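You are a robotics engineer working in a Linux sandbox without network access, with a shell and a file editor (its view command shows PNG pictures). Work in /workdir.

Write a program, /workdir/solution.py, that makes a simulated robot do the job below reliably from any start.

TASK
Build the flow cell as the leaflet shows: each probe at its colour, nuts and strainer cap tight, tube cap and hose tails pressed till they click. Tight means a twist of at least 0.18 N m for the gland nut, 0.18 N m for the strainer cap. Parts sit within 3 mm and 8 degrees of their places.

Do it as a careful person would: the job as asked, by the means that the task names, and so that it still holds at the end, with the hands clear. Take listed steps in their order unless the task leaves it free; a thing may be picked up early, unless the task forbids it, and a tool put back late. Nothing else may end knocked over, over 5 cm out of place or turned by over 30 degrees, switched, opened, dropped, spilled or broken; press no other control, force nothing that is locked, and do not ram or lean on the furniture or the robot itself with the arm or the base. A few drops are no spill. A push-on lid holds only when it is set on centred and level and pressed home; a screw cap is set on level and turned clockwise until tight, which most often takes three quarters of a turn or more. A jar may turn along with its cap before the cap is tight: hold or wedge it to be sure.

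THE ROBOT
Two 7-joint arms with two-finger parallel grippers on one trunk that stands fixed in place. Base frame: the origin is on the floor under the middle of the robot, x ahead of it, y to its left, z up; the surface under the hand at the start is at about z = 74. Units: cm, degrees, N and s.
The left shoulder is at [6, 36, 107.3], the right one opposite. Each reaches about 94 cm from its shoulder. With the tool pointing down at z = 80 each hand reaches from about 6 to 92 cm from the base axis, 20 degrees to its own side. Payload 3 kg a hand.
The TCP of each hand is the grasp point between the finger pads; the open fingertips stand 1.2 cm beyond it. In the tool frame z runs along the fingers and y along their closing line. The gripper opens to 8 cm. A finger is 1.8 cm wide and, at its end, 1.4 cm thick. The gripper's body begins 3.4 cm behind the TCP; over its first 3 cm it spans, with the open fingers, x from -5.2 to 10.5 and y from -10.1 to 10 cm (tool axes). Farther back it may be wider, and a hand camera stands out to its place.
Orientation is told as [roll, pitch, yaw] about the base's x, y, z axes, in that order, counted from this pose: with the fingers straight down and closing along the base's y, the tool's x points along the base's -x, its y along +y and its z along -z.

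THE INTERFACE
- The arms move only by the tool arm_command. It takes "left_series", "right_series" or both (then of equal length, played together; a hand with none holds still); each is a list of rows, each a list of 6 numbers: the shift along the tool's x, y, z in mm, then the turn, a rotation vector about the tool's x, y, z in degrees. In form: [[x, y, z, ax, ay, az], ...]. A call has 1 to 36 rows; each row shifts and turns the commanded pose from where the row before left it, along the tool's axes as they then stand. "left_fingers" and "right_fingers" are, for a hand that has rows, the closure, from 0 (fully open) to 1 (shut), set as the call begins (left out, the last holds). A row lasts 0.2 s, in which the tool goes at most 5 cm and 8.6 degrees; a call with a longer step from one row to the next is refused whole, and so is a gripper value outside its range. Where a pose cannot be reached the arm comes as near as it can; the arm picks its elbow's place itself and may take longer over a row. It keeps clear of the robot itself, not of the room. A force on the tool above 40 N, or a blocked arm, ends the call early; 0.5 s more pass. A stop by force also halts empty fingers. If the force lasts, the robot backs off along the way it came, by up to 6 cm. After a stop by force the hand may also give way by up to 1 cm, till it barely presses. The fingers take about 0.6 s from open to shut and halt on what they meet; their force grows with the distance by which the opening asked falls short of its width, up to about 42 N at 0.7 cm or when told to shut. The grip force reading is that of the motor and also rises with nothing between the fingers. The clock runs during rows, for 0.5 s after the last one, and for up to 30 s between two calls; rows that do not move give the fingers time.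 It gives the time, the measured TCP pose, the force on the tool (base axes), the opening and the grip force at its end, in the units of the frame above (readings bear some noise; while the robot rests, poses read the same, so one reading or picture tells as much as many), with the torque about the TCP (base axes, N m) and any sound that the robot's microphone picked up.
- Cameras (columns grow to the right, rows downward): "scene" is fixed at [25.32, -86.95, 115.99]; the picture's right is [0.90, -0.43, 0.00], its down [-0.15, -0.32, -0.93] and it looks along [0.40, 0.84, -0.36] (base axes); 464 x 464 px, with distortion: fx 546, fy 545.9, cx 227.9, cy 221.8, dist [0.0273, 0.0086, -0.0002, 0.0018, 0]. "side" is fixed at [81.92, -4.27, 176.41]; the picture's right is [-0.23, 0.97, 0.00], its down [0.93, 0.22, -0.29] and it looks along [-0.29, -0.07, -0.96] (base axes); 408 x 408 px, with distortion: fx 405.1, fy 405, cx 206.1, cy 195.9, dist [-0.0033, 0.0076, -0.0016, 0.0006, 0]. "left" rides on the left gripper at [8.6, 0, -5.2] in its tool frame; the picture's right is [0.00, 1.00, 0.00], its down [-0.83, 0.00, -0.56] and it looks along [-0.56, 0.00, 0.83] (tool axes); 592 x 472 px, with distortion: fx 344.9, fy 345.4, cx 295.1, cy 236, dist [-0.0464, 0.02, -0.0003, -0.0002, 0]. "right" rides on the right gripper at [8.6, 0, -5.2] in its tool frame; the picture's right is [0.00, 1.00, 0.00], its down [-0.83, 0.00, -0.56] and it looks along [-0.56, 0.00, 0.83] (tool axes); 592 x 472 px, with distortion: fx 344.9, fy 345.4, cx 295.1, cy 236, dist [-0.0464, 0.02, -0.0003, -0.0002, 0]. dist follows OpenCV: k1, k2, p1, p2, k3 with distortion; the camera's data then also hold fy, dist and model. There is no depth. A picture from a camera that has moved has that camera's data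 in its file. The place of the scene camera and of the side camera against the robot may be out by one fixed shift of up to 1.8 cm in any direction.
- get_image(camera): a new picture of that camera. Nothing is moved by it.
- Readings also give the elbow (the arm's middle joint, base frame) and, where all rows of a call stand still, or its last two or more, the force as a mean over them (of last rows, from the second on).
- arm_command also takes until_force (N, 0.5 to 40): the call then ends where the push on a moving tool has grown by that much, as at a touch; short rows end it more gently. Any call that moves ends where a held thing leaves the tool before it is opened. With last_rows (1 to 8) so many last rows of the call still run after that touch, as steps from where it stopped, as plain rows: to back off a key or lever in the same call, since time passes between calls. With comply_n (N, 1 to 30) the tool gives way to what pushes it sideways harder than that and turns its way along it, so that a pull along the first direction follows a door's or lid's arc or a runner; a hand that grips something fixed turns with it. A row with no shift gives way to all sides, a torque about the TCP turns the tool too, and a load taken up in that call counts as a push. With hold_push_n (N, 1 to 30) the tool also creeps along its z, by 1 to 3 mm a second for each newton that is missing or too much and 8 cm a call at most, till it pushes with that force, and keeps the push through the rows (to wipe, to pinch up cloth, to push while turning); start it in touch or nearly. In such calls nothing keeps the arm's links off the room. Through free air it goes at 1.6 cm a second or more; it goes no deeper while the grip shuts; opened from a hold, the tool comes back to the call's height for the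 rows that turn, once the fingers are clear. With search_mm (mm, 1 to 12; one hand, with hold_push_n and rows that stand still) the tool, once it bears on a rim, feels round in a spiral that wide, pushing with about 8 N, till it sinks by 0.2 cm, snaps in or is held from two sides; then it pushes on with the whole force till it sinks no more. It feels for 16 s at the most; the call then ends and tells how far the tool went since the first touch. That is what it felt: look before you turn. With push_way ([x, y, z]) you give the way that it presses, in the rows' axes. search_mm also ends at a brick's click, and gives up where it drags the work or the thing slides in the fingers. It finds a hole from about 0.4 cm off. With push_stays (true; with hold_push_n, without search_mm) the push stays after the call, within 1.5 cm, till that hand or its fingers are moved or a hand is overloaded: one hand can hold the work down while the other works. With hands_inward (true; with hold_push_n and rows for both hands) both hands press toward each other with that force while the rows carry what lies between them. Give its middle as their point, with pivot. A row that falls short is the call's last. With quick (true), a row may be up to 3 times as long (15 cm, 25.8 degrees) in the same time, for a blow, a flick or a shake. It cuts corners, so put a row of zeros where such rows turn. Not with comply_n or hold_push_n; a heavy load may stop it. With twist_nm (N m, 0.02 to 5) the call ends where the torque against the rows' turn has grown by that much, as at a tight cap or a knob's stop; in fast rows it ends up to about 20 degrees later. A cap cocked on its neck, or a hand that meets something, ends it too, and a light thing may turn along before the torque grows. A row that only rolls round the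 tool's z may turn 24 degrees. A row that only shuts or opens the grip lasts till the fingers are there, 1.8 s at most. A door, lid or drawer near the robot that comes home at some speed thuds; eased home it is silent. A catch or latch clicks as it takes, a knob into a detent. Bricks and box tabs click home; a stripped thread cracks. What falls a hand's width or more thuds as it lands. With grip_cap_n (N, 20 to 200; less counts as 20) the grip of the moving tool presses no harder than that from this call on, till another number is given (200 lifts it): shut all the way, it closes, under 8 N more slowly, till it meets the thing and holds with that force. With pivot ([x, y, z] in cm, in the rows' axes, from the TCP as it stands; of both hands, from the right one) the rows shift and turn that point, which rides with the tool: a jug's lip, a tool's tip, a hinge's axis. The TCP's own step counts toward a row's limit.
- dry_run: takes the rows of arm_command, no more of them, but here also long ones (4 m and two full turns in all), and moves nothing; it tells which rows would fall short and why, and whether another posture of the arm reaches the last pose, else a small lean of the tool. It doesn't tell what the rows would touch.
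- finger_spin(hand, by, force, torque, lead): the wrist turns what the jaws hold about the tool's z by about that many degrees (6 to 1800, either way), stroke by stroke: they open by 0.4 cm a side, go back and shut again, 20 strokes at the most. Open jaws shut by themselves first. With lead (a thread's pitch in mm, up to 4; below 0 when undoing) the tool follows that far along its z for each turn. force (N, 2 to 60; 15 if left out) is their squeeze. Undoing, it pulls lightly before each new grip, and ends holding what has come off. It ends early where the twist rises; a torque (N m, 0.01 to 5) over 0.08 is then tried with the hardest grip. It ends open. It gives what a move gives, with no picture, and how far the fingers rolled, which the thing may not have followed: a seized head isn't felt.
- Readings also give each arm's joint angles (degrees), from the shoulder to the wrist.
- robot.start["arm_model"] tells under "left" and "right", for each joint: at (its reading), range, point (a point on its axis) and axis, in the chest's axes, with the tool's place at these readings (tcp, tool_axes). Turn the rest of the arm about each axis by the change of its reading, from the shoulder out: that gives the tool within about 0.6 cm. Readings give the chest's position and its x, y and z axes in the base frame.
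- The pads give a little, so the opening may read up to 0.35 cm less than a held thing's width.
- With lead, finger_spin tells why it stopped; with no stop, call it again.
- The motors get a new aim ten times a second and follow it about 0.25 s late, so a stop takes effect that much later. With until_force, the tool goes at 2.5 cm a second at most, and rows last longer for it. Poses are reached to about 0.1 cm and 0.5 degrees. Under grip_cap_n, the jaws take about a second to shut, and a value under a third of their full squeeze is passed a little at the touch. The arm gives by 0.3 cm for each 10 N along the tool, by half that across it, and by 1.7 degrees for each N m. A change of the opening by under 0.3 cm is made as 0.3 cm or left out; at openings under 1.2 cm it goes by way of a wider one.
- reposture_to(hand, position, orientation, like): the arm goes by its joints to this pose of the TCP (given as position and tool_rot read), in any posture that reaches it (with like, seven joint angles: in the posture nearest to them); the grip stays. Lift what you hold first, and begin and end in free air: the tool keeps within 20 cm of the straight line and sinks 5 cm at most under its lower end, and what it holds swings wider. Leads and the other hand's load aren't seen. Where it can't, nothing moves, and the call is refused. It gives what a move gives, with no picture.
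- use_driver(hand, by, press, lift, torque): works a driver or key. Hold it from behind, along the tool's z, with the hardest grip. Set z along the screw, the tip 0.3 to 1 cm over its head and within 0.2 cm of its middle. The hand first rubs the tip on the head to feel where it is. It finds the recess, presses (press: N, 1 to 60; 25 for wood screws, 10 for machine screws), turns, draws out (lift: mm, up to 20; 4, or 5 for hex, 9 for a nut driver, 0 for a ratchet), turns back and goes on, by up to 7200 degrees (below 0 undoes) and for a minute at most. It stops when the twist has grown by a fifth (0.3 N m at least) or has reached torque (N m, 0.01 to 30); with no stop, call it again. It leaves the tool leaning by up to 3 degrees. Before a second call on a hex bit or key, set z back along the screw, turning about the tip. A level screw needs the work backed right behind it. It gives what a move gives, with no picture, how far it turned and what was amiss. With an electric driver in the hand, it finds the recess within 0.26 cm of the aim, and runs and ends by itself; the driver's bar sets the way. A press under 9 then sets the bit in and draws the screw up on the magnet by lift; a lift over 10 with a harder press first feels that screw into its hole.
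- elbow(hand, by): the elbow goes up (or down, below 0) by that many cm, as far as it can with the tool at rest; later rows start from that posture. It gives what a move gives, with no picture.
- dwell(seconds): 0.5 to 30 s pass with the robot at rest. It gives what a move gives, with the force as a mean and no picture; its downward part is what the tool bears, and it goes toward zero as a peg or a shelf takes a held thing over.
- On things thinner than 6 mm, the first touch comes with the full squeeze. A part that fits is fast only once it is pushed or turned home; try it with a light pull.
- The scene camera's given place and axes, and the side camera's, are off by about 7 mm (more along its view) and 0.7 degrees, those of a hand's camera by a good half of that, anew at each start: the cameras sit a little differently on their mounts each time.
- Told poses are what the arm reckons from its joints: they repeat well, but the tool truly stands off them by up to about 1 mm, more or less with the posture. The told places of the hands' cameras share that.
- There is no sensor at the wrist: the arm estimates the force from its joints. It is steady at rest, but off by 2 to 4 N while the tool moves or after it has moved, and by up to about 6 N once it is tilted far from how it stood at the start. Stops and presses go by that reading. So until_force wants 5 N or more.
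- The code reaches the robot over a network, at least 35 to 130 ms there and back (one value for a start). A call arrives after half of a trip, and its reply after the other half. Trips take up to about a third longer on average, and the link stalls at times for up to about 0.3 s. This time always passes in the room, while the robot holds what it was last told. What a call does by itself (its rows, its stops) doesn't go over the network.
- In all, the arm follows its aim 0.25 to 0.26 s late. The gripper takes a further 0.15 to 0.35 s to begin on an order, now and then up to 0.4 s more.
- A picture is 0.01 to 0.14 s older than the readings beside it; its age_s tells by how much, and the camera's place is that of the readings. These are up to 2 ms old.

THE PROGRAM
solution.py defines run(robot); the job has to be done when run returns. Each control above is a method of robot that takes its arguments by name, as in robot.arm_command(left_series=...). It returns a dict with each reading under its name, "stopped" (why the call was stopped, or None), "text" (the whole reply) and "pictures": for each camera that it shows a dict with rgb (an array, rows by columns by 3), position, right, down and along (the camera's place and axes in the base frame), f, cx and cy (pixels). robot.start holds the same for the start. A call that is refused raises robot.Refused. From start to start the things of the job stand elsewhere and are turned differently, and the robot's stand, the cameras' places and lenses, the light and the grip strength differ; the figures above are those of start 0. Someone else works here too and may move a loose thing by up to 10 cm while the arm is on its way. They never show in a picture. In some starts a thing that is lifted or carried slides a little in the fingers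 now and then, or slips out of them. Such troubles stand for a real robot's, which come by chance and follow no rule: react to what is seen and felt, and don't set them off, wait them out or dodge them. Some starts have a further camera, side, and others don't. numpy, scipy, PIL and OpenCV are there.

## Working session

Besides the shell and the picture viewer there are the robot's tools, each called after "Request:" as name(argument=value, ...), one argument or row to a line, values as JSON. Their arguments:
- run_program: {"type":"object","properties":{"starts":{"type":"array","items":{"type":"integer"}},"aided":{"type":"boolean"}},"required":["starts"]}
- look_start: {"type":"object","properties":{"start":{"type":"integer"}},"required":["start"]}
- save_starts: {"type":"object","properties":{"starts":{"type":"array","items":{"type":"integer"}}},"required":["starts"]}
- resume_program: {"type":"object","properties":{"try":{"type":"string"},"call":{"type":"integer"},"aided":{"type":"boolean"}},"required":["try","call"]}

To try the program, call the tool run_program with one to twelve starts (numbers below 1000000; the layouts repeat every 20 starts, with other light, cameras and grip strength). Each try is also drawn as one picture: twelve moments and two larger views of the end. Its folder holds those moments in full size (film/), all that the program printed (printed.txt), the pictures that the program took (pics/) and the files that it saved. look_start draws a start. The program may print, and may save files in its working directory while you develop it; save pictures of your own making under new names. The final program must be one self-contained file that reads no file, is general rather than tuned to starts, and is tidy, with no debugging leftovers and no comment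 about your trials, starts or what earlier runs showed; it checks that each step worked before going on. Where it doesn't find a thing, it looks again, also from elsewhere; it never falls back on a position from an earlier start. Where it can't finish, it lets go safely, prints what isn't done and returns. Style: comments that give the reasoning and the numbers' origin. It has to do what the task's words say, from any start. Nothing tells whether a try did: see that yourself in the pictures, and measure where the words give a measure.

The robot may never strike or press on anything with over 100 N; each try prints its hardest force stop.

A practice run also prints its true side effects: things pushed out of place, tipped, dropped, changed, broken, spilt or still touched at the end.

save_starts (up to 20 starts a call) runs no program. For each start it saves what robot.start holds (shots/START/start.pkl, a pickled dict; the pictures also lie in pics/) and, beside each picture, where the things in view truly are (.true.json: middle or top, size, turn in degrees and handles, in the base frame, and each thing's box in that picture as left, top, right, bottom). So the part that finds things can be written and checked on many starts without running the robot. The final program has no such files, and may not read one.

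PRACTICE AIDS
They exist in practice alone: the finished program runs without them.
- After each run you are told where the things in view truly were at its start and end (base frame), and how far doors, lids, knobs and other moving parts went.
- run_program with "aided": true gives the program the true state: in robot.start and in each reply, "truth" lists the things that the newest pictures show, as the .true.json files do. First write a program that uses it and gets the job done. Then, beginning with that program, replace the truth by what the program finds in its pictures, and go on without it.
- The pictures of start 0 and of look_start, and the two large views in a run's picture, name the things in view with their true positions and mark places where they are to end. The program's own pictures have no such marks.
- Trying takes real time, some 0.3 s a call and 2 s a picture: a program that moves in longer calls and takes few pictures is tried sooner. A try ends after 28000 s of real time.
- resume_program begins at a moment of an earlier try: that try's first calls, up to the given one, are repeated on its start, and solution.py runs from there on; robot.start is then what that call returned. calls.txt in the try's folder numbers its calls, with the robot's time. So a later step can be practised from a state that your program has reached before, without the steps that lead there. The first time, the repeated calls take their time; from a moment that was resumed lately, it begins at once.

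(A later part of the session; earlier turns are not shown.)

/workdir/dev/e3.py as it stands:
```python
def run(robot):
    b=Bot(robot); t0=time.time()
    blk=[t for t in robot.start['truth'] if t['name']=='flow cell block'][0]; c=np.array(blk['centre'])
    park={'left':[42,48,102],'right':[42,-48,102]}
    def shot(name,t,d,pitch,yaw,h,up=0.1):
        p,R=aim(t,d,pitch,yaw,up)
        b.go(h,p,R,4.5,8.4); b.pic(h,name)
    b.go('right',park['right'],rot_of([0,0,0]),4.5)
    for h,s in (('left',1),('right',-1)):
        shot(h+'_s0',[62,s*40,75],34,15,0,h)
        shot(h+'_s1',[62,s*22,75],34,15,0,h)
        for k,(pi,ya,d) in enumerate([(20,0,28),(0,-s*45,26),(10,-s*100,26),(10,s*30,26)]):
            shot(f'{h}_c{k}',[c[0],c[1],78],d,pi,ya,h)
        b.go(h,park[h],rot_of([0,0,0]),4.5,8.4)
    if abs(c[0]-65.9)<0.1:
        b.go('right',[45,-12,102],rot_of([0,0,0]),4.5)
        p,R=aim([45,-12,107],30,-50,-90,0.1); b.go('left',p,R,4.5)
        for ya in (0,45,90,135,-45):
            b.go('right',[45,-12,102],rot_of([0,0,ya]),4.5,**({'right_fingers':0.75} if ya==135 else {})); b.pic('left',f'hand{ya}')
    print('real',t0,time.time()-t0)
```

```bash
cd /workdir; grep -n 'tighten' runs/011_start69/log.txt | head; awk 'NR>=250 && NR<=330' runs/011_start69/log.txt | cut -c1-200; echo ...; tail -22 runs/011_start69/log.txt | cut -c1-200
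```

```text
292: 176  285.4 >> tighten the nut at probe port 1
1235:1115 1276.0 !! tighten only 33% of the block's edges are where they were
 152  248.4 >> review [63.64 43.15 75.86]
 153  249.5     l 2  [63.69 43.22 88.54] [  0.1   0.  -14.9] F [ 1.2  0.  -0.1] T -0.08 g 4.38 0.1   
 154  251.6     l 8  [63.49 43.62 94.9 ] [ -0.1  11.9 -59.9] F [ 0.  -0.1  0.3] T -0.01 g 4.38 0.1   
 155  251.6   look left [63.39 43.58 94.95]
 156  254.8     l 13  [63.16 42.9  94.92] [ 0.2 11.9 29.9] F [ 0.6 -0.5  0.1] T 0.01 g 4.38 0.1   
 157  254.8   look left [63.05 42.86 94.97]
 158  257.9     l 12  [63.94 42.57 94.87] [  0.   12.1 105. ] F [ 0.4 -1.6  1.5] T 0.1 g 4.38 0.1   
 159  257.9   look left [63.83 42.54 94.92]
 159  257.9   = relocate <nut [61.39 31.   74.5 ] ax[-0.01  0.01  1.  ] sh0.82>
 159  257.9   = relocate <nut [63.49 36.03 74.5 ] ax[-0.01  0.    1.  ] sh0.76>
 159  257.9   = find_parts <nut [55.35 46.16 74.55] ax[ 0.01 -0.01  1.  ] sh0.88>
 159  257.9   = find_parts 
 159  257.9 >> fetch [2.1 left [55.37 46.14 77.2 ] [-15.   0.] gap4.4] the nut at probe port 1
 160  264.1     l 15 {'left_fingers': 0.44999999999999996} [55.57 46.15 88.42] [  0.1  -0.2 -15.1] F [ 1.3 -2.3  2. ] T -0.01 g 4.38 0.2   
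 161  265.4     l 4 {'left_fingers': 0.44999999999999996} [55.58 46.14 82.12] [  0.1  -0.2 -14.9] F [ 1.  -0.8  1.3] T 0.06 g 4.38 0.0   
 162  265.4   look left [55.47 46.12 82.17]
 162  265.4   = relocate <nut [55.52 46.11 74.48] ax[-0.01 -0.    1.  ] sh0.70>
 163  266.7     l 3 {'left_fingers': 0.44999999999999996} [55.59 46.12 80.51] [ 0.  -0.1 -6.8] F [ 1.5 -0.8  2. ] T 0.16 g 4.38 0.1   
 164  268.9     l 8 {'until_force': 10} [55.58 46.14 77.04] [ 0.  -0.1 -6.8] F [ 0.8 -0.3  0.9] T -0.07 g 4.38 0.0   
 164  268.9   = lower 0.00
 165  270.5     l 1 {'grip_cap_n': 200, 'left_fingers': 1.0} [55.59 46.15 77.02] [ 0.  -0.1 -6.8] F [ 0.8 -0.3  0.8] T -0.06 g 3.12 42.1   
 166  272.5     l 7  [55.47 46.13 89.84] [ 0.   0.  -6.8] F [ 1.8 -1.3 -0.6] T -0.06 g 3.12 41.8   
 167  273.4     l 2  [55.49 46.13 89.83] [ 0.  -0.1 -6.8] F [ 1.7 -1.3 -0.5] T -0.05 g 3.11 42.0   
 168  273.4   look left [55.38 46.1  89.88]
 168  273.4   = refit_held <nut [-0.04 -0.    2.56] ax[-0.  0. -1.] sh0.87>
 168  273.4 >> insert [1.5 left [53.25  3.78 83.31] [-60.  -0.] gap4.4] the nut at probe port 1
 169  276.8     l 13  [53.32  3.88 90.43] [ -0.2  -0.3 -60.1] F [ 1.2 -0.6  0.3] T -0.13 g 3.11 42.3   
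 170  276.8   look left [53.22  3.85 90.48]
 170  276.8   = refit_held <nut [-0.05  0.    2.57] ax[-0.  0. -1.] sh0.91>
 170  276.8   = refit_block [57.87  7.63  0.  ] fit[-0.    0.   -0.02] sh0.86
 171  278.1     l 3  [53.34  3.86 88.29] [  0.4  -0.2 -60.1] F [ 0.9 -0.8  1.7] T 0.06 g 3.11 41.7   
 172  278.1   look left [53.23  3.83 88.34]
 172  278.1   = refit_held <nut [-0.06  0.    2.58] ax[-0.01  0.   -1.  ] sh0.91>
 172  278.1   = refit_block [57.86  7.66  0.  ] fit[0.02 0.03 0.05] sh0.85
 173  283.1     l 21 {'until_force': 8} [53.38  3.86 83.03] [  0.4  -0.7 -60.1] F [0.9 0.1 0.7] T 0.08 g 3.11 42.1   
 173  283.1   = lower 0.00
 174  284.0     l 1 {'left_fingers': 0.44999999999999996} [53.39  3.86 83.03] [  0.4  -0.7 -59.6] F [1.3 0.4 0.9] T 0.07 g 4.41 0.1   
 175  285.4     l 4  [53.38  3.92 88.09] [  0.4  -0.7 -59.6] F [ 0.2 -0.8  0.8] T -0.04 g 4.41 0.1   
 175  285.4 >> inspect the nut at probe port 1
 176  285.4   look left [53.27  3.89 88.14]
 176  285.4   = refit_block [57.9   7.65  0.  ] fit[ 0.01 -0.04 -0.02] sh0.77
 176  285.4   = find_in_port <nut [53.32  3.6  79.27] ax[-0.02  0.03  1.  ] sh0.61>
 176  285.4 >> tighten the nut at probe port 1
 177  286.7     l 3 {'left_fingers': 0.4624999999999999} [53.31  3.74 86.13] [ -0.2  -0.2 -60.1] F [ 1.  -0.1  0.9] T 0.0 g 4.41 0.1   
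 178  286.7   look left [53.2   3.71 86.18]
 178  286.7   = refit_block [57.88  7.63  0.  ] fit[-0.02  0.01  0.02] sh0.81
 179  288.0     l 3  [53.35  3.75 84.21] [ -0.2   0.2 -60. ] F [0.1 0.  1.1] T 0.1 g 4.41 0.1   
 180  289.5     l 5 {'until_force': 10} [53.4   3.76 82.36] [ -0.2   0.2 -60. ] F [-0.2 -0.7  1.6] T -0.05 g 4.41 0.0   
 180  289.5   = lower 0.00
 181  291.2     l 1 {'grip_cap_n': 200, 'left_fingers': 1.0} [53.37  3.74 82.36] [ -0.2   0.2 -60.1] F [-1.1 -1.5  1.2] T -0.05 g 3.11 42.2   
 182  291.9     l 1 {'twist_nm': 0.5} [53.37  3.74 82.36] [ -0.1   0.2 -69.9] F [ 0.2 -0.5  2. ] T 0.03 g 3.11 42.3   
 183  293.1     l 1 {'left_fingers': 0.4624999999999999} [53.37  3.74 82.36] [ -0.1   0.2 -69.9] F [ 0.5 -0.3  1.9] T 0.04 g 4.32 0.1   
 184  293.8     l 1  [53.38  3.77 82.35] [ -0.2   0.2 -60.1] F [ 0.7 -1.6  1.6] T 0.06 g 4.32 0.0   
 185  294.9     l 2  [53.38  3.76 82.35] [ -0.2   0.2 -60.3] F [ 0.7 -1.6  1.4] T 0.07 g 4.32 0.1   
 186  296.3     l 1 {'grip_cap_n': 200, 'left_fingers': 1.0} [53.36  3.76 82.34] [ -0.1   0.2 -59.7] F [-0.3 -2.7  1.6] T 0.1 g 3.04 42.3   
 187  297.1     l 1 {'twist_nm': 0.5} [53.36  3.76 82.34] [ -0.1   0.2 -69.8] F [ 1.3 -1.7  2.4] T 0.08 g 3.04 41.5   
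 188  298.0     l 1 {'left_fingers': 0.4624999999999999} [53.37  3.76 82.34] [ -0.1   0.2 -69.8] F [ 1.7 -1.6  2.3] T 0.09 g 4.34 0.0   
 189  298.8     l 1  [53.38  3.79 82.33] [ -0.2   0.2 -59.7] F [ 0.8 -0.7  2.1] T 0.08 g 4.34 0.0   
 190  299.7     l 2  [53.38  3.77 82.34] [ -0.1   0.2 -59.9] F [ 0.7 -0.8  2.2] T 0.07 g 4.34 0.1   
 191  300.8     l 1 {'grip_cap_n': 200, 'left_fingers': 1.0} [53.36  3.76 82.33] [ -0.1   0.2 -59.9] F [-0.4 -1.2  1.6] T 0.12 g 3.09 41.7   
 192  301.6     l 1 {'twist_nm': 0.5} [53.36  3.76 82.33] [ -0.1   0.2 -69.9] F [ 0.4 -1.4  0.9] T -0.02 g 3.09 41.9   
 193  302.8     l 1 {'left_fingers': 0.4624999999999999} [53.36  3.76 82.33] [ -0.1   0.2 -69.8] F [ 0.5 -1.2  0.9] T -0.02 g 4.29 0.0   
 194  303.5     l 1  [53.37  3.78 82.33] [ -0.1   0.2 -59.9] F [1.2 0.  0.2] T -0.07 g 4.29 0.0   
 195  304.4     l 2  [53.38  3.77 82.33] [ -0.1   0.2 -60.1] F [ 1.2 -0.2  0.2] T -0.07 g 4.29 0.0   
 196  306.1     l 1 {'grip_cap_n': 200, 'left_fingers': 1.0} [53.36  3.75 82.33] [ -0.1   0.2 -60.1] F [ 1.4 -0.4  0.3] T -0.06 g 3.11 42.3   
 197  306.8     l 1 {'twist_nm': 0.5} [53.36  3.76 82.33] [ -0.1   0.2 -70. ] F [ 0.7 -1.6  1.2] T -0.09 g 3.11 41.7   
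 198  307.8     l 1 {'left_fingers': 0.4624999999999999} [53.36  3.76 82.33] [ -0.1   0.2 -70. ] F [ 0.8 -1.7  1.2] T -0.07 g 4.32 0.0   
 199  308.6     l 1  [53.39  3.76 82.45] [ -0.1   0.2 -59.9] F [ 0.1 -0.2  1. ] T 0.03 g 4.32 0.1   
 200  309.5     l 2  [53.39  3.75 82.43] [ -0.1   0.2 -60.1] F [ 0.  -0.1  1.1] T 0.02 g 4.32 0.1   
 201  311.2     l 1 {'grip_cap_n': 200, 'left_fingers': 1.0} [53.36  3.74 82.44] [ -0.1   0.2 -60.1] F [-1.  -1.1  1.5] T 0.04 g 3.04 42.1   
 202  311.9     l 1 {'twist_nm': 0.5} [53.37  3.74 82.43] [ -0.1   0.2 -70. ] F [ 0.2 -2.   0.6] T 0.01 g 3.04 41.8   
 203  313.1     l 1 {'left_fingers': 0.4624999999999999} [53.37  3.74 82.43] [ -0.1   0.2 -70. ] F [ 0.1 -1.7  0.5] T 0.01 g 4.34 0.0   
 204  313.8     l 1  [53.38  3.76 82.42] [ -0.2   0.2 -60. ] F [ 0.7 -1.9  1.8] T 0.12 g 4.34 0.0   
 205  314.8     l 2  [53.39  3.75 82.43] [ -0.1   0.2 -60.2] F [ 0.6 -1.9  1.8] T 0.12 g 4.34 0.1   
 206  315.9     l 1 {'grip_cap_n': 200, 'left_fingers': 1.0} [53.36  3.74 82.43] [ -0.1   0.2 -60.2] F [-0.1 -2.5  2. ] T 0.07 g 3.08 42.7   
 207  316.6     l 1 {'twist_nm': 0.5} [53.37  3.74 82.43] [ -0.1   0.2 -70.1] F [ 0.9 -1.9  0.3] T -0.01 g 3.08 41.8   
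 208  317.6     l 1 {'left_fingers': 0.4624999999999999} [53.37  3.74 82.43] [ -0.1   0.2 -70. ] F [ 1.2 -1.7  0.4] T -0.04 g 4.28 0.1   
 209  318.4     l 1  [53.39  3.77 82.41] [ -0.1   0.2 -60.1] F [0.3 0.3 0.7] T -0.04 g 4.28 0.0   
 210  319.3     l 2  [53.38  3.76 82.42] [ -0.1   0.2 -59.8] F [0.5 0.3 1.3] T 0.0 g 4.28 0.1   
 211  320.5     l 1 {'grip_cap_n': 200, 'left_fingers': 1.0} [53.36  3.74 82.43] [ -0.1   0.2 -59.8] F [ 0.7 -0.1  1.2] T 0.01 g 3.09 42.0   
 212  321.2     l 1 {'twist_nm': 0.5} [53.37  3.74 82.43] [ -0.1   0.2 -70.2] F [ 1.3 -2.2  0.3] T -0.04 g 3.09 42.3   
...
1098 1256.3     l 1 {'left_fingers': 0.4624999999999999} [52.72  3.19 82.14] [ -0.6  -0.2 -69.7] F [-0.3  0.1  1.5] T 0.02 g 4.33 0.2   
1099 1257.1     l 1  [53.15  3.73 82.21] [ -0.3   0.1 -60.5] F [-4.7 -0.7  0.1] T -0.03 g 4.39 2.7   
1100 1258.1     l 2  [53.17  3.72 82.2 ] [ -0.4   0.3 -60.2] F [-5.  -0.3  1.8] T -0.06 g 4.39 2.9   
1101 1259.7     l 1 {'grip_cap_n': 200, 'left_fingers': 1.0} [52.64  3.35 82.18] [ -0.5   0.1 -60.4] F [-15.2  -7.1   1.5] T 0.09 g 3.09 41.6   
1102 1260.5     l 1 {'twist_nm': 0.5} [52.75  3.18 82.18] [ -0.4  -0.1 -69.5] F [-11.1 -11.8   0.5] T 0.33 g 3.03 40.4   
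1103 1262.0     l 1 {'left_fingers': 0.4624999999999999} [52.74  3.17 82.18] [ -0.3  -0.1 -69.6] F [ 1.  -0.1  0.4] T 0.04 g 4.33 0.2   
1104 1262.8     l 1  [53.14  3.71 82.23] [  0.    0.1 -60.9] F [-4.3 -2.8  0.1] T -0.13 g 4.39 3.0   
1105 1263.7     l 2  [53.14  3.71 82.22] [ -0.2   0.2 -60. ] F [-4.9  0.   2. ] T -0.11 g 4.39 3.1   
1106 1265.4     l 1 {'grip_cap_n': 200, 'left_fingers': 1.0} [52.66  3.34 82.16] [ -0.6   0.3 -60.6] F [-15.5  -6.6   2.1] T 0.01 g 3.09 41.6   
1107 1266.1     l 1 {'twist_nm': 0.5} [52.77  3.18 82.17] [ -0.6  -0.1 -69.7] F [-13.4 -12.5   1.5] T 0.29 g 3.04 39.6   
1108 1267.9     l 1 {'left_fingers': 0.4624999999999999} [52.77  3.18 82.17] [ -0.6  -0.1 -69.7] F [ 1.2 -0.2  1.5] T -0.04 g 4.33 0.1   
1109 1268.7     l 1  [53.19  3.65 82.19] [ -0.3   0.1 -60.9] F [-5.3 -1.9  1.5] T -0.04 g 4.39 3.4   
1110 1269.6     l 2  [53.16  3.67 82.19] [ -0.5   0.2 -60. ] F [-4.8 -2.   1.3] T -0.04 g 4.39 2.8   
1111 1271.7     l 1 {'grip_cap_n': 200, 'left_fingers': 1.0} [52.71  3.35 82.14] [ -0.7   0.4 -60.4] F [-16.1  -5.    3.5] T -0.08 g 3.09 42.6   
1112 1272.4     l 1 {'twist_nm': 0.5} [52.79  3.23 82.16] [ -0.6  -0.1 -69.7] F [-12.8 -10.    0.1] T 0.17 g 3.04 40.0   
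1113 1274.4     l 1 {'left_fingers': 0.4624999999999999} [52.79  3.23 82.16] [ -0.5  -0.1 -69.7] F [0.6 0.  0. ] T -0.06 g 4.33 0.1   
1114 1276.0     l 5  [53.38  3.77 87.25] [ -0.1   0.  -69.7] F [ 1.2  0.1 -0.1] T -0.14 g 4.33 0.0   
1115 1276.0   look left [53.27  3.73 87.31]
1115 1276.0   = refit_block [57.69  7.56  0.  ] fit[-0.17  0.13 -0.35] sh0.33
1115 1276.0 !! tighten only 33% of the block's edges are where they were
1116 1276.8     l 1  [53.37  3.77 88.46] [ -0.1   0.  -69.7] F [ 1.7 -1.   1.7] T -0.04 g 4.33 0.0   
1117 1279.9     l 13  [ 54.27  54.12 100.9 ] [-0.1  0.  -0.2] F [ 0.3 -0.9 -0.1] T -0.02 g 4.33 0.1   
```

```bash
cd /workdir; cat dev/prog.py; cat dev/hookskip.py | tail -22; grep -n -B6 -A3 'no room to turn' runs/011_start63/log.txt | cut -c1-200 | head -30
```

```text
"""loads src/*.py into one module P"""
import glob,types,sys,pickle,time,numpy as np,cv2
sys.path.insert(0,'/workdir/dev')
from mont import mont
src=''.join(open(f).read() for f in sorted(glob.glob('/workdir/src/*.py')))
import os; os.makedirs(f'/tmp/p{os.getpid()}',exist_ok=True); open(f'/tmp/p{os.getpid()}/P.py','w').write(src); sys.path.insert(0,f'/tmp/p{os.getpid()}'); sys.dont_write_bytecode=True
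import P
from P import *
np.set_printoptions(precision=2,suppress=True,linewidth=190)
def load(f): return pickle.load(open(f,'rb'))
def start(s): return load(f'/workdir/data/{s}/start.pk')
def view(f,mount=TOLD_MOUNT):
    d=load(f); h='left' if 'left' in f.split('/')[-1] else 'right' if 'right' in f.split('/')[-1] else None
    if h is None: h=min(('left','right'),key=lambda h:norm(np.array(d['last'][h+'_position'])-d['pic']['position']))
    v=View(d['pic'],mount,d['last'][h+'_finger_gap']); v.truth=d.get('truth'); v.hand=h; return v
def draw(v,items,scale=1.5,gain=1.2,mask=True):
    im=np.clip(v.rgb[:,:,::-1]*gain,0,255).astype(np.uint8)
    if mask: im[v.free==0]=im[v.free==0]//2+np.uint8([40,0,0])
    im=cv2.resize(im,None,fx=scale,fy=scale,interpolation=cv2.INTER_CUBIC)
    for outline,pose,*c in items:
        ic=v.to_camera@pose
        for mark,pts,n in traced(outline,ic):
            for p in v.lens(moved(ic,pts)):
                if abs(p).max()<5000: cv2.circle(im,tuple((((p+.5)*scale-.5)*16).astype(int)),14,c[0] if c else (0,255,0),-1,cv2.LINE_AA,4)
    return im
NAMES={'probe seal':SEAL,'acidity probe':PROBES['blue'],'oxygen probe':PROBES['yellow'],'conductivity probe':PROBES['red'],'gland nut':NUT,'strainer screen':SCREEN,'strainer cap':CAP,'sight tube':TUBE,'meter float':FLOAT,'tube cap':LID,'hose tail':TAIL}
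WANT={'left':{SEAL:3,NUT:3,**{k:1 for k in PROBES.values()}},'right':{SCREEN:1,CAP:1,TUBE:1,FLOAT:1,LID:1,TAIL:2}}
def bench_of(s):
    cal=load('/workdir/dev/cal.pkl'); T={**load('/workdir/dev/trays20.pkl'),**load('/workdir/dev/trays30.pkl')}
    return Bench(flat(*cal[s,'left'][1][:3]),flat(*T[s,'leftL']),{h:flat(*T[s,h]) for h in SIDE})
def state(p): return 'U' if p.upright else 'L' if p.lying else 'I'
for _n in 'lower'.split(): _wrap(Arm, _n, False)
_init = Job.__init__
def _init2(s, r): _init(s, r); _S['job'] = s
Job.__init__ = _init2
_run = run
def run(robot):
    try: _run(_Proxy(robot))
    finally: print(f"sim {_S['t']:.0f}s calls {_S['n']} cpu {_tm.process_time():.0f}s")
def _build(self):
    if not any(self.attempt("Survey", self.survey, swivel) for swivel in (0, 15)): raise Lost("block")
    self.attempt("Search", self.search, KINDS)
    for seat in self.seats:
        if seat.mate and not seat.mate.done: continue
        bad = 0
        for _ in range(20):
            try: bad += not self.attempt(f"At {seat}", self.advance, seat)
            except Lost as e: print(e); break
            if seat.done or bad > 3 or _S['t'] > 1250: break
        for arm in self.arms:
            if arm.held: self.attempt("Letting go", self.put_down, arm)
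        if _S['t'] > 1250: break
Job.build = _build
274- 168  275.2     l 4  [70.81  0.19 88.05] [ -0.1  -0.7 -45.2] F [-1.5 -1.5 -0.1] T -0.1 g 4.37 0.0   
275- 168  275.2 >> inspect the nut at probe port 1
276- 169  275.2   look left [70.9   0.11 88.2 ]
277- 169  275.2   = refit_block [70.   -5.97  0.  ] fit[-0.01 -0.05 -0.02] sh0.86
278- 169  275.2   = find_in_port <nut [70.96 -0.03 79.26] ax[-0.02  0.02  1.  ] sh0.59>
279- 169  275.2 >> tighten the nut at probe port 1
280: 169  275.2 !! tighten there is no room to turn it
281- 169  275.2 >> inspect the nut at probe port 1
282- 170  275.2   look left [70.89  0.11 88.19]
283- 170  275.2   = refit_block [70.01 -5.98  0.  ] fit[0.01 0.   0.  ] sh0.88
284- 170  275.2   = find_in_port <nut [70.96 -0.03 79.26] ax[-0.02  0.02  1.  ] sh0.59>
285- 170  275.2 >> tighten the nut at probe port 1
286: 170  275.2 !! tighten there is no room to turn it
287- 170  275.2 >> inspect the nut at probe port 1
288- 171  275.2   look left [70.88  0.1  88.19]
289- 171  275.2   = refit_block [70.01 -5.97  0.  ] fit[-0.    0.   -0.01] sh0.88
290- 171  275.2   = find_in_port <nut [70.96 -0.02 79.26] ax[-0.02  0.02  1.  ] sh0.57>
291- 171  275.2 >> tighten the nut at probe port 1
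292: 171  275.2 !! tighten there is no room to turn it
293- 171  275.2 >> inspect the nut at probe port 1
294- 172  275.2   look left [70.88  0.1  88.18]
295- 172  275.2   = refit_block [70.01 -5.97  0.  ] fit[-0.    0.    0.01] sh0.88
296- 172  275.2   = find_in_port <nut [70.96 -0.02 79.27] ax[-0.02  0.02  1.  ] sh0.57>
297- 172  275.2 >> tighten the nut at probe port 1
298: 172  275.2 !! tighten there is no room to turn it
299- 172  275.2 >> fetch [2.8 left [67.88 31.43 77.25] [-30.   0.] gap4.4] the nut at probe port 2
300- 173  276.9     l 1  [70.8   0.18 88.34] [ -0.1  -0.7 -45.2] F [-0.9 -1.3 -0.7] T -0.23 g 4.37 0.1   
301- 174  279.1     l 8 {'left_fingers': 0.44999999999999996} [67.77 31.48 88.42] [  0.   -0.1 -30.2] F [-0.9 -0.9 -1.2] T -0.08 g 4.37 0.1   
```

```bash
cd /workdir; n=$(grep -n 'hose tail at the in port' runs/011_start62/log.txt | head -1 | cut -d: -f1); sed -n "$n,\$p" runs/011_start62/log.txt | cut -c1-215 | sed 's/left_fingers/lf/; s/right_fingers/rf/; s/99999[0-9]*//' | head -190
```

```text
 423  686.3 >> fetch [10.0 right [ 55.8  -24.45  75.48] [-175.   -9.] gap3.0] the hose tail at the in port
 424  689.4     r 9  [ 54.09 -22.38  88.62] [ -0.1  12.1 114.7] F [ 0.5  0.4 -1.8] T 0.16 g 3.87 0.0   
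 425  689.4   look right [ 54.05 -22.44  88.71]
 426  691.9     r 9 {'rf': 0.625} [ 55.83 -24.4   88.58] [  -0.2   -9.6 -175.4] F [ 0.7  0.2 -0.9] T 0.21 g 2.98 0.1   
 427  693.2     r 4 {'rf': 0.625} [ 55.82 -24.41  80.34] [  -0.2   -9.5 -175.7] F [3.  1.  0.2] T 0.15 g 2.98 0.0   
 428  693.2   look right [ 55.78 -24.47  80.44]
 428  693.2   = relocate <hose tail [ 57.15 -24.37  75.12] ax[-0.99 -0.09 -0.04] sh0.78>
 429  695.0     r 3 {'rf': 0.625} [ 55.81 -24.4   78.93] [   0.3   -9.7 -174.6] F [ 1.4  1.  -1.5] T 0.19 g 2.98 0.0   
 430  697.2     r 8 {'until_force': 10} [ 55.77 -24.36  75.4 ] [   0.3   -9.7 -174.6] F [ 1.6  0.5 -1.8] T 0.14 g 2.98 0.0   
 430  697.2   = lower 0.00
 431  698.4     r 1 {'grip_cap_n': 200, 'rf': 1.0} [ 55.77 -24.36  75.41] [   0.3   -9.7 -174.6] F [ 1.7  0.8 -1.8] T 0.14 g 1.66 35.1   
 432  700.4     r 7  [ 55.7  -24.38  88.52] [   0.3   -9.6 -174.5] F [ 2.1  1.  -2.3] T 0.19 g 1.66 35.3   
 433  701.3     r 2  [ 55.64 -24.38  88.6 ] [   0.3   -9.5 -174.5] F [ 2.3  1.2 -2.8] T 0.18 g 1.66 34.7   
 434  701.3   look right [ 55.61 -24.44  88.7 ]
 434  701.3   = refit_held <hose tail [ 1.15  0.01 -0.21] ax[-0.75  0.    0.67] sh0.79>
 434  701.3 >> hand_over right [8.4 left [55.99  3.04 99.69] [-90. -66.] gap2.3]
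 435  702.3     r 1  [ 55.65 -24.37  89.89] [   0.3   -9.5 -174.6] F [ 0.6  1.9 -2. ] T 0.13 g 1.66 34.5   
 436  706.1     r 16  [56.05  0.14 98.83] [ -0.4 -65.9  90.3] F [ 0.   0.6 -1.6] T -0.36 g 1.66 35.0   
 437  706.1   look right [56.04  0.08 98.92]
 437  706.1   = refit_held <hose tail [ 1.15  0.02 -0.22] ax[-0.74  0.    0.67] sh0.64>
 438  710.4     l 14 {'lf': 0.7125} [ 56.04  14.15 104.49] [ -0.1 -66.1 -89.6] F [ 0.7 -3.5  2.4] T -0.25 g 2.3 0.1   
 439  712.1     l 6  [ 56.07   6.37 101.06] [ -0.2 -66.  -89.6] F [-0.8 -1.7  1.7] T -0.01 g 2.3 0.0   
 440  712.1   look left [ 56.07   6.32 101.13]
 441  715.5     l 9 {'until_force': 8} [55.99  3.16 99.67] [ -0.2 -66.1 -90.1] F [ 0.6 -0.7  3.6] T -0.22 g 2.3 0.0   
 441  715.5   = lower 0.00
 442  717.1     l 1 {'grip_cap_n': 200, 'lf': 1.0} [56.01  3.15 99.68] [ -0.2 -66.1 -90.1] F [ 1.6 -1.2  3.7] T -0.18 g 0.67 35.4   
 443  718.3     r 1 {'rf': 0.605} [56.02  0.14 98.83] [ -0.4 -65.8  90.5] F [-0.1 -0.6 -1.1] T -0.37 g 3.17 0.0   
 444  719.8     r 5  [ 55.94  -8.12 102.52] [ -0.4 -65.9  90.4] F [ 2.3  3.8 -0.8] T -0.09 g 3.17 0.0   
 445  723.2     r 14  [ 53.95 -54.04 101.06] [ 0.2  0.  -0.1] F [2.2 2.3 0. ] T 0.21 g 3.17 0.0   
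 446  724.2     l 2  [55.99  3.13 99.66] [ -0.2 -66.  -90.1] F [ 0.8 -1.5  1.1] T -0.09 g 0.67 34.9   
 447  724.2   look left [55.99  3.06 99.74]
 447  724.2   = refit_held <hose tail [-0.1   0.02  3.99] ax[ 0.01  0.   -1.  ] sh0.53>
 447  724.2 >> insert [0.8 left [70.19 -3.48 80.14] [-105.    1.] gap2.1] the hose tail at the in port
 448  726.7     l 9  [70.22 -3.25 91.2 ] [   0.1    0.7 -104.8] F [-2.  -0.5  1.3] T 0.07 g 0.67 34.9   
 449  728.1     l 4  [70.19 -3.29 83.59] [   0.1    0.6 -104.8] F [-0.9 -0.8  0.7] T 0.05 g 0.67 34.7   
 450  728.1   look left [70.19 -3.38 83.69]
 450  728.1   = refit_held <hose tail [-0.14  0.03  3.97] ax[ 0.02  0.   -1.  ] sh0.58>
 450  728.1   = refit_block [57.71 -5.65  0.  ] fit[ 0.01 -0.01  0.39] sh0.75
 451  729.5     l 3  [70.14 -3.4  81.54] [   0.1    1.1 -104.8] F [-2.4 -0.1  1.6] T 0.03 g 0.67 35.3   
 452  729.5   look left [70.14 -3.48 81.63]
 452  729.5   = refit_held <hose tail [-0.16  0.03  3.96] ax[ 0.03  0.   -1.  ] sh0.60>
 452  729.5   = refit_block [57.68 -5.66  0.  ] fit[ 0.02  0.04 -0.1 ] sh0.69
 453  731.4     l 7 {'until_force': 8} [70.14 -3.73 81.06] [   0.4    1.3 -105.5] F [-0.5 -0.2  0.8] T 0.09 g 0.64 34.4  stopped in row 6 (left hand): the force on the tool changed by as much as was asked; the comma
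 453  731.4   = lower 1.22
 454  732.9     l 3 {'hold_push_n': 10, 'search_mm': 3} [70.15 -3.81 80.2 ] [   0.4    1.3 -105.5] F [0.3 1.8 1.7] T 0.22 g 0.0 27.3  stopped in row 3 (left hand): the held thing left the tool; the commanded pose is
 454  732.9 !! insert the hose tail slipped out of the left hand
 454  732.9 >> inspect the hose tail at the in port
 455  732.9   look left [70.15 -3.89 80.28]
 455  732.9   = refit_block [57.67 -5.64  0.  ] fit[ 0.01 -0.   -0.08] sh0.66
 455  732.9   = find_in_port <hose tail [70.14 -3.55 76.  ] ax[ 0. -0.  1.] sh0.78>
 455  732.9 >> press_home the hose tail at the in port
 456  734.0     l 2  [70.16 -3.73 88.5 ] [   0.1    1.1 -105.5] F [-1.3 -1.4 -1.5] T -0.08 g 0.0 27.4   
 457  736.8     l 11 {'lf': 1.0} [70.14 -3.46 88.5 ] [  0.2   0.2 -15. ] F [-2.  -1.2  0.9] T 0.07 g 0.0 27.0   
 458  738.0     l 3 {'grip_cap_n': 20, 'lf': 1.0} [70.18 -3.37 85.7 ] [  0.2   0.2 -15.3] F [0.  1.  0.1] T 0.13 g 0.0 27.3   
 459  738.0   look left [70.18 -3.45 85.77]
 459  738.0   = refit_block [57.7  -5.63  0.  ] fit[-0.03 -0.01 -0.02] sh0.81
 460  739.2     l 3  [70.13 -3.57 82.58] [ -0.4  -0.2 -14.8] F [-1.  -0.7  1.7] T 0.09 g 0.0 26.8   
 461  741.6     l 9 {'until_force': 8} [70.15 -3.62 80.84] [ -0.4  -0.2 -14.8] F [-0.7 -1.1  3.2] T 0.13 g 0.0 27.0   
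 461  741.6   = lower 0.00
 462  742.6     l 2  [70.14 -3.63 80.63] [ -0.4  -0.2 -14.8] F [-0.5 -0.1  2.8] T 0.07 g 0.0 26.9   
 463  743.5     l 2  [70.18 -3.52 80.42] [ -0.4  -0.2 -14.8] F [-0.5 -0.5  2.3] T 0.07 g 0.0 27.4   
 464  744.5     l 2  [70.18 -3.53 80.23] [ -0.4  -0.2 -14.8] F [-0.2 -0.4  2.7] T 0.08 g 0.0 27.3   
 465  745.4     l 2  [70.19 -3.55 80.17] [ -0.4  -0.3 -14.8] F [-0.6 -0.9  4.7] T 0.07 g 0.0 27.1   
 466  746.4     l 2  [70.16 -3.51 80.13] [ -0.4  -0.4 -14.7] F [0.  0.1 5.5] T 0.08 g 0.0 27.0   
 467  747.4     l 2  [70.18 -3.51 80.13] [ -0.4  -0.3 -14.8] F [-3.   1.2 10.3] T 0.08 g 0.0 27.6   
 468  748.4     l 2  [70.18 -3.52 80.09] [ -0.4  -0.5 -14.8] F [-1.6  0.7 12.6] T 0.08 g 0.0 27.0   
 469  749.4     l 2  [70.18 -3.52 80.09] [ -0.5  -0.5 -14.8] F [-2.5  1.5 16.2] T 0.08 g 0.0 26.6   
 470  750.4     l 2  [70.18 -3.52 80.08] [ -0.5  -0.5 -14.8] F [-3.9  2.4 19.9] T 0.08 g 0.0 27.0   
 471  751.3     l 2  [70.18 -3.52 80.08] [ -0.6  -0.7 -14.8] F [-2.2  0.3 22.6] T 0.09 g 0.0 27.1   
 472  752.3     l 2  [70.18 -3.52 80.08] [ -0.6  -0.7 -14.8] F [-3.7  1.1 26.3] T 0.09 g 0.0 27.4   
 473  753.2     l 2  [70.17 -3.52 80.08] [ -0.6  -0.9 -14.8] F [-1.6  0.3 29. ] T 0.07 g 0.0 27.0   
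 474  754.2     l 2  [70.17 -3.51 80.07] [ -0.6  -1.  -14.8] F [-3.4  1.2 32.8] T 0.08 g 0.0 27.1   
 475  755.2     l 2  [70.17 -3.51 80.07] [ -0.7  -1.  -14.8] F [-5.   2.  36.4] T 0.08 g 0.0 27.3   
 476  756.1     l 2  [70.15 -3.59 80.15] [ -0.6  -1.  -14.8] F [-0.6 -0.6  3.7] T 0.12 g 0.0 27.1   
 477  757.3     l 3  [70.09 -3.61 84.07] [ -1.2  -1.3 -14.8] F [-0.8 -0.1 -0.3] T 0.0 g 0.0 26.8   
 477  757.3 !! press_home it did not click
 477  757.3 >> inspect the hose tail at the in port
 478  757.3   look left [70.1  -3.68 84.14]
 478  757.3   = refit_block [57.7  -5.64  0.  ] fit[-0.    0.03 -0.1 ] sh0.62
 478  757.3   = find_in_port None
 479  758.2     l 1  [70.18 -3.57 88.5 ] [ -0.1  -1.4 -14.8] F [-0.9 -0.5  0.4] T 0.12 g 0.0 27.0   
 480  762.5     l 19  [68.51 -4.47 89.44] [   0.1   12.1 -149.8] F [-0.5  0.1  2.3] T 0.01 g 0.0 27.2   
 481  762.5   look left [68.52 -4.54 89.51]
 481  762.5   = refit_block [57.7  -5.65  0.  ] fit[ 0.01 -0.03  0.21] sh0.69
 481  762.5   = find_in_port <hose tail [70.19 -3.57 75.96] ax[-0.    0.01  1.  ] sh0.58>
 481  762.5 >> press_home the hose tail at the in port
 482  767.6     l 22 {'lf': 1.0} [70.21 -3.52 88.47] [ 0.3  0.  30.1] F [-1.6 -0.7  0.9] T 0.04 g 0.0 27.3   
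 483  768.8     l 3 {'grip_cap_n': 20, 'lf': 1.0} [70.2  -3.5  85.62] [ 0.3  0.  29.9] F [-0.9  0.8  1.1] T 0.07 g 0.0 27.6   
 484  768.8   look left [70.21 -3.57 85.69]
 484  768.8   = refit_block [57.68 -5.68  0.  ] fit[ 0.01  0.05 -0.05] sh0.89
 485  770.1     l 3  [70.16 -3.47 82.48] [-0.4  0.1 29.9] F [-0.7 -0.8  0.1] T 0.08 g 0.0 27.8   
 486  772.4     l 9 {'until_force': 8} [70.19 -3.49 80.74] [-0.4  0.1 30. ] F [-0.6 -0.4  2. ] T 0.1 g 0.0 27.0   
 486  772.4   = lower 0.00
 487  773.4     l 2  [70.18 -3.48 80.52] [-0.4  0.1 30. ] F [ 0.2 -1.   1.5] T 0.14 g 0.0 27.2   
 488  774.3     l 2  [70.19 -3.49 80.33] [-0.4  0.1 30. ] F [-1.1 -0.3  1.7] T 0.11 g 0.0 27.2   
 489  775.3     l 2  [70.19 -3.52 80.14] [-0.4  0.1 29.9] F [-1.  -0.5  2.9] T 0.11 g 0.0 27.0   
 490  776.3     l 2  [70.2  -3.52 80.14] [-0.4  0.  29.9] F [-1.8  0.2  5.9] T 0.1 g 0.0 26.8   
 491  777.2     l 2  [70.22 -3.53 80.14] [-0.5  0.  29.9] F [-2.8  0.7  9.4] T 0.1 g 0.0 27.5   
 492  778.2     l 2  [70.2  -3.52 80.13] [-0.6  0.  29.9] F [-2.5  0.9 12.4] T 0.11 g 0.0 27.1   
 493  779.1     l 2  [70.2  -3.52 80.13] [-0.6 -0.1 29.9] F [-3.4  1.5 16.1] T 0.11 g 0.0 27.7   
 494  780.1     l 2  [70.19 -3.52 80.12] [-0.8 -0.2 29.9] F [-1.4  0.8 18.7] T 0.11 g 0.0 27.3   
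 495  781.1     l 2  [70.19 -3.52 80.12] [-0.9 -0.1 29.9] F [-3.2  0.2 22.2] T 0.11 g 0.0 27.1   
 496  782.0     l 2  [70.2  -3.52 80.12] [-0.9 -0.1 29.8] F [-4.8  1.1 25.9] T 0.1 g 0.0 27.1   
 497  783.0     l 2  [70.19 -3.52 80.11] [-1.1 -0.2 29.8] F [-3.   0.3 28.6] T 0.09 g 0.0 27.1   
 498  783.9     l 2  [70.19 -3.52 80.11] [-1.1 -0.3 29.8] F [-4.3  2.7 32.3] T 0.08 g 0.0 26.9   
 499  784.9     l 2  [70.19 -3.52 80.11] [-1.3 -0.3 29.8] F [-3.1  0.3 35.2] T 0.09 g 0.0 27.0   
 500  785.9     l 2  [70.21 -3.51 80.14] [-1.5  0.1 29.8] F [-0.8  0.7  5.3] T 0.12 g 0.0 27.3   
 501  787.0     l 3  [70.2  -3.48 84.1 ] [-1.5  0.1 29.8] F [-0.3  0.   0.3] T 0.07 g 0.0 27.0   
 501  787.0 !! press_home it did not click
 501  787.0 >> inspect the hose tail at the in port
 502  787.0   look left [70.21 -3.55 84.18]
 502  787.0   = refit_block [57.7 -5.7  0. ] fit[-0.02  0.01  0.02] sh0.65
 502  787.0   = find_in_port None
 503  787.9     l 1  [70.19 -3.49 88.43] [-0.4 -0.4 29.9] F [-0.6 -2.2  0.9] T 0.08 g 0.0 27.4   
 504  793.3     l 24  [68.36 -4.51 89.42] [   0.    12.2 -150.3] F [-0.7  0.3  0.6] T 0.05 g 0.0 26.5   
 505  793.3   look left [68.37 -4.58 89.49]
 505  793.3   = refit_block [57.7  -5.66  0.  ] fit[ 0.01 -0.07  0.11] sh0.69
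 505  793.3   = find_in_port <hose tail [70.19 -3.57 75.92] ax[-0.  0.  1.] sh0.59>
 505  793.3 >> press_home the hose tail at the in port
 506  797.8     l 19  [ 53.97  54.11 100.81] [-0.2 -0.3  0.2] F [-0.5 -1.7  1.3] T -0.09 g 0.0 27.2   
 507  800.9     reposture_to
 508  804.9     r 13 {'rf': 1.0} [70.3  -3.61 88.54] [ 0.   0.1 44.9] F [ 0.4 -0.1 -3. ] T 0.1 g 0.0 27.4   
 509  806.8     r 3 {'grip_cap_n': 20, 'rf': 1.0} [70.25 -3.45 85.59] [ 0.   0.1 44.9] F [1.2 1.3 0.2] T 0.07 g 0.0 27.1   
 510  806.8   look right [70.23 -3.5  85.69]
 510  806.8   = refit_block [57.62 -5.58  0.  ] fit[ 0.05  0.04 -0.5 ] sh0.92
 511  808.0     r 3  [70.23 -3.49 82.48] [ 0.   0.1 44.9] F [ 2.2 -0.7 -1.1] T 0.16 g 0.0 26.8   
 512  810.4     r 9 {'until_force': 8} [70.22 -3.52 80.68] [ 0.   0.1 44.9] F [ 1.7  0.1 -1.1] T 0.16 g 0.0 27.9   
 512  810.4   = lower 0.00
 513  811.4     r 2  [70.22 -3.51 80.54] [ 0.   0.1 44.9] F [ 0.9 -0.2 -1.4] T 0.19 g 0.0 27.6   
 514  812.3     r 2  [70.21 -3.54 80.31] [ 0.   0.1 44.9] F [ 0.4  0.2 -0.7] T 0.09 g 0.0 26.7   
 515  813.3     r 2  [70.22 -3.55 80.17] [ 0.   0.1 44.9] F [ 0.2  1.2 -0.3] T 0.11 g 0.0 27.3   
 516  814.3     r 2  [70.21 -3.55 80.16] [-0.1  0.  44.9] F [1.  0.1 3.5] T 0.13 g 0.0 26.9   
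 517  815.2     r 2  [70.21 -3.55 80.15] [-0.1  0.  44.9] F [ 0.2 -0.4  5.3] T 0.12 g 0.0 27.3   
 518  816.2     r 2  [70.21 -3.55 80.15] [-0.1  0.  44.9] F [-1.4 -1.4  9.3] T 0.12 g 0.0 27.2   
 519  817.1     r 2  [70.21 -3.55 80.14] [-0.2  0.  44.9] F [-3.1 -2.5 13.2] T 0.11 g 0.0 27.5   
 520  818.1     r 2  [70.21 -3.55 80.14] [-0.3 -0.2 44.9] F [-0.6 -1.1 15.3] T 0.12 g 0.0 26.9   
 521  819.1     r 2  [70.21 -3.55 80.14] [-0.3 -0.3 44.9] F [-2.1 -2.2 19.3] T 0.12 g 0.0 26.7   
 522  820.0     r 2  [70.21 -3.55 80.14] [-0.3 -0.4 44.9] F [-2.3 -1.2 22. ] T 0.09 g 0.0 27.1   
 523  821.0     r 2  [70.2  -3.55 80.13] [-0.4 -0.5 44.9] F [-1.6 -2.2 25.5] T 0.1 g 0.0 27.2   
 524  821.9     r 2  [70.2  -3.55 80.13] [-0.4 -0.6 44.9] F [-1.5 -1.  28.6] T 0.09 g 0.0 27.8   
 525  822.9     r 2  [70.2  -3.55 80.13] [-0.5 -0.7 44.8] F [-0.6 -2.  31.8] T 0.1 g 0.0 27.4   
 526  823.9     r 2  [70.2  -3.55 80.13] [-0.6 -0.8 44.8] F [-2.2 -3.  35.5] T 0.1 g 0.0 27.3   
 527  824.8     r 2  [70.2  -3.57 80.17] [-0.6 -0.7 44.8] F [ 0.5  1.5 -1.4] T 0.14 g 0.0 27.1   
 528  826.0     r 3  [70.2  -3.59 84.18] [-0.6 -0.8 44.8] F [ 1.4  1.8 -1.6] T -0.07 g 0.0 27.8   
 528  826.0 !! press_home it did not click
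 528  826.0 >> review [70.15 -3.89 80.28]
 529  826.8     r 1  [70.17 -3.63 88.4 ] [ 0.1 -1.  44.8] F [ 2.4  1.8 -1.7] T 0.06 g 0.0 27.2   
 530  829.8     r 12  [69.69 -3.58 94.78] [ -0.1  11.8 -30. ] F [ 0.8  2.1 -1.5] T 0.09 g 0.0 27.3   
 531  829.8   look right [69.66 -3.64 94.87]
 532  833.8     r 17  [70.16 -4.42 94.82] [ 0.1 11.9 89.7] F [ 3.1 -1.4 -1.9] T -0.02 g 0.0 27.2   
 533  833.8   look right [70.12 -4.47 94.91]
 534  836.8     r 12  [70.75 -3.98 94.81] [  0.3  12.2 164.9] F [ 0.4  0.2 -0.6] T 0.18 g 0.0 27.5   
 535  836.8   look right [70.72 -4.03 94.9 ]
 535  836.8   = find_parts <hose tail [70.19 -3.16 75.45] ax[-0.  0.  1.] sh0.42>
 535  836.8   = find_parts 
 535  836.8 >> fetch [3.1 right [70.18 -3.06 79.41] [90. 12.] gap2.1] the hose tail at the out port
 536  841.7     r 10 {'rf': 0.7375} [70.12 -3.03 88.55] [ 0.1 11.7 90.1] F [ 2.5  2.2 -0.5] T 0.1 g 2.11 0.0   
 537  842.9     r 3 {'rf': 0.7375} [70.15 -2.99 84.31] [ 0.  11.7 90.4] F [ 3.2  1.7 -0.8] T 0.14 g 2.11 0.1   
 538  842.9   look right [70.13 -3.05 84.4 ]
 538  842.9   = relocate None
 538  842.9 !! fetch the hose tail is no longer where it was
 538  842.9 >> review [70.18 -3.16 77.65]
 539  843.8     r 1  [70.23 -2.99 88.61] [ 0.1 11.7 90.3] F [ 3.   1.  -1.5] T 0.22 g 2.11 0.0   
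 540  847.7     r 17  [69.78 -2.75 94.84] [ -0.4  11.9 -30.4] F [ 2.8  2.4 -4.1] T 0.17 g 2.11 0.0   
 541  847.7   look right [69.76 -2.83 94.93]
 542  852.8     r 22  [70.57 -3.55 94.87] [ -0.1  12.  135.1] F [ 3.2 -0.1 -1.4] T 0.02 g 2.11 0.1   
 543  852.8   look right [70.53 -3.62 94.96]
 544  855.8     r 12  [70.77 -2.71 94.83] [   0.2   12.1 -150.2] F [ 0.4 -0.6  0.3] T 0.14 g 2.11 0.1   
 545  855.8   look right [70.75 -2.79 94.92]
 545  855.8   = find_parts 
 545  855.8   = find_parts 
 545  855.8 >> fetch [16.1 right [ 53.53 -43.72  76.39] [148. -15.] gap3.0] the hose tail at the out port
 546  864.1     r 18  [ 53.32 -40.68  88.66] [ 0.1 12.  78.5] F [ 2.8  1.7 -2.1] T 0.11 g 2.11 0.1   
 547  864.1   look right [ 53.32 -40.75  88.74]
 548  866.8     r 10 {'rf': 0.625} [ 53.49 -43.62  88.6 ] [ -0.3 -15.  148.8] F [ 1.9  1.1 -0.6] T 0.08 g 3.01 0.1   
 549  868.1     r 4 {'rf': 0.625} [ 53.54 -43.67  81.28] [  0.4 -15.1 148.5] F [ 2.2  1.  -1.4] T 0.21 g 3.01 0.1   
 550  868.1   look right [ 53.53 -43.75  81.36]
 550  868.1   = relocate <hose tail [ 54.72 -44.07  75.42] ax[-0.85  0.53  0.03] sh0.80>
 551  870.7     r 4 {'rf': 0.625} [ 53.71 -43.75  79.93] [ -0.1 -25.6 148.3] F [ 1.4  0.6 -1.1] T 0.12 g 3.01 0.0   
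 552  872.9     r 8 {'until_force': 10} [ 53.78 -43.8   76.43] [ -0.1 -25.6 148.2] F [1.  0.3 0.6] T 0.06 g 3.01 0.1   
 552  872.9   = lower 0.00
 553  874.0     r 1 {'grip_cap_n': 200, 'rf': 1.0} [ 53.8  -43.81  76.46] [ -0.1 -25.5 148.2] F [1.2 0.  1.6] T 0.1 g 1.63 35.1   
 554  876.0     r 7  [ 53.66 -43.84  89.17] [  0.  -25.6 148.2] F [ 2.5  1.  -2.4] T 0.19 g 1.63 34.9   
 555  877.0     r 2  [ 53.68 -43.81  89.16] [ -0.1 -25.6 148.2] F [ 3.1  1.3 -1.7] T 0.26 g 1.63 35.3   
 556  877.0   look right [ 53.67 -43.88  89.24]
 556  877.0   = refit_held <hose tail [ 1.35 -0.    0.63] ax[-0.93  0.    0.36] sh0.74>
 556  877.0 >> hand_over right [9.8 left [56.    3.14 99.35] [-90. -44.] gap2.3]
 557  880.5     r 13  [56.21  0.01 99.02] [  0.3 -43.8  89.6] F [ 1.   1.1 -0.7] T -0.15 g 1.63 34.8   
 558  880.5   look right [56.2  -0.05 99.1 ]
 558  880.5   = refit_held <hose tail [ 1.33 -0.01  0.62] ax[-0.93  0.    0.37] sh0.73>
```

```bash
cd /workdir; sed -n 448,456p runs/011_start62/calls.txt | cut -c1-600; grep -n "aim = view.tool" -B8 src/60_arm.py | head -30; ls data | head -50; ls dev
```

```text
448 726.7 s arm_command
449 728.1 s arm_command
450 728.2 s get_image
451 729.5 s arm_command
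452 729.6 s get_image
453 731.4 s arm_command
454 732.9 s arm_command
455 733.0 s get_image
456 734.0 s arm_command
227-                like=self.home_joints.tolist()))
228-            self.aim = self.pose
229-
230-    def look(self):
231-        """A picture. Its camera's place has no noise, so it also tells where the tool really is."""
232-        picture = self.robot.get_image(camera=self.name)["pictures"][self.name]
233-        view = View(picture, self.mount, self.gap, self.offset)
234-        self.bias = self.bias + 0.3 * (self.pose - view.tool)[:3, 3]
235:        self.aim = view.tool
20
21
22
23
24
25
26
27
28
29
30
31
32
33
34
35
36
37
38
39
__pycache__
blk2.pkl
build.sh
cal.pkl
cal7.pkl
data.py
e1.py
e2.py
e3.py
e4.py
e5.py
e6.py
e7.py
ed.py
fitblock.py
hook.py
hookskip.py
lib0.py
lib1.py
mock.py
mont.py
parts20.pkl
parts30.pkl
prog.py
short.sh
skip.py
t1.py
t10.py
t11.py
t12.py
t13.py
t14.py
t15.py
t16.py
t17.py
t18.py
t19.py
t2.py
t20.py
t3.py
t4.py
t5.py
t6.py
t7.py
t8.py
t9.py
trays.pkl
trays20.pkl
trays30.pkl
two.sh
vis0.py
```

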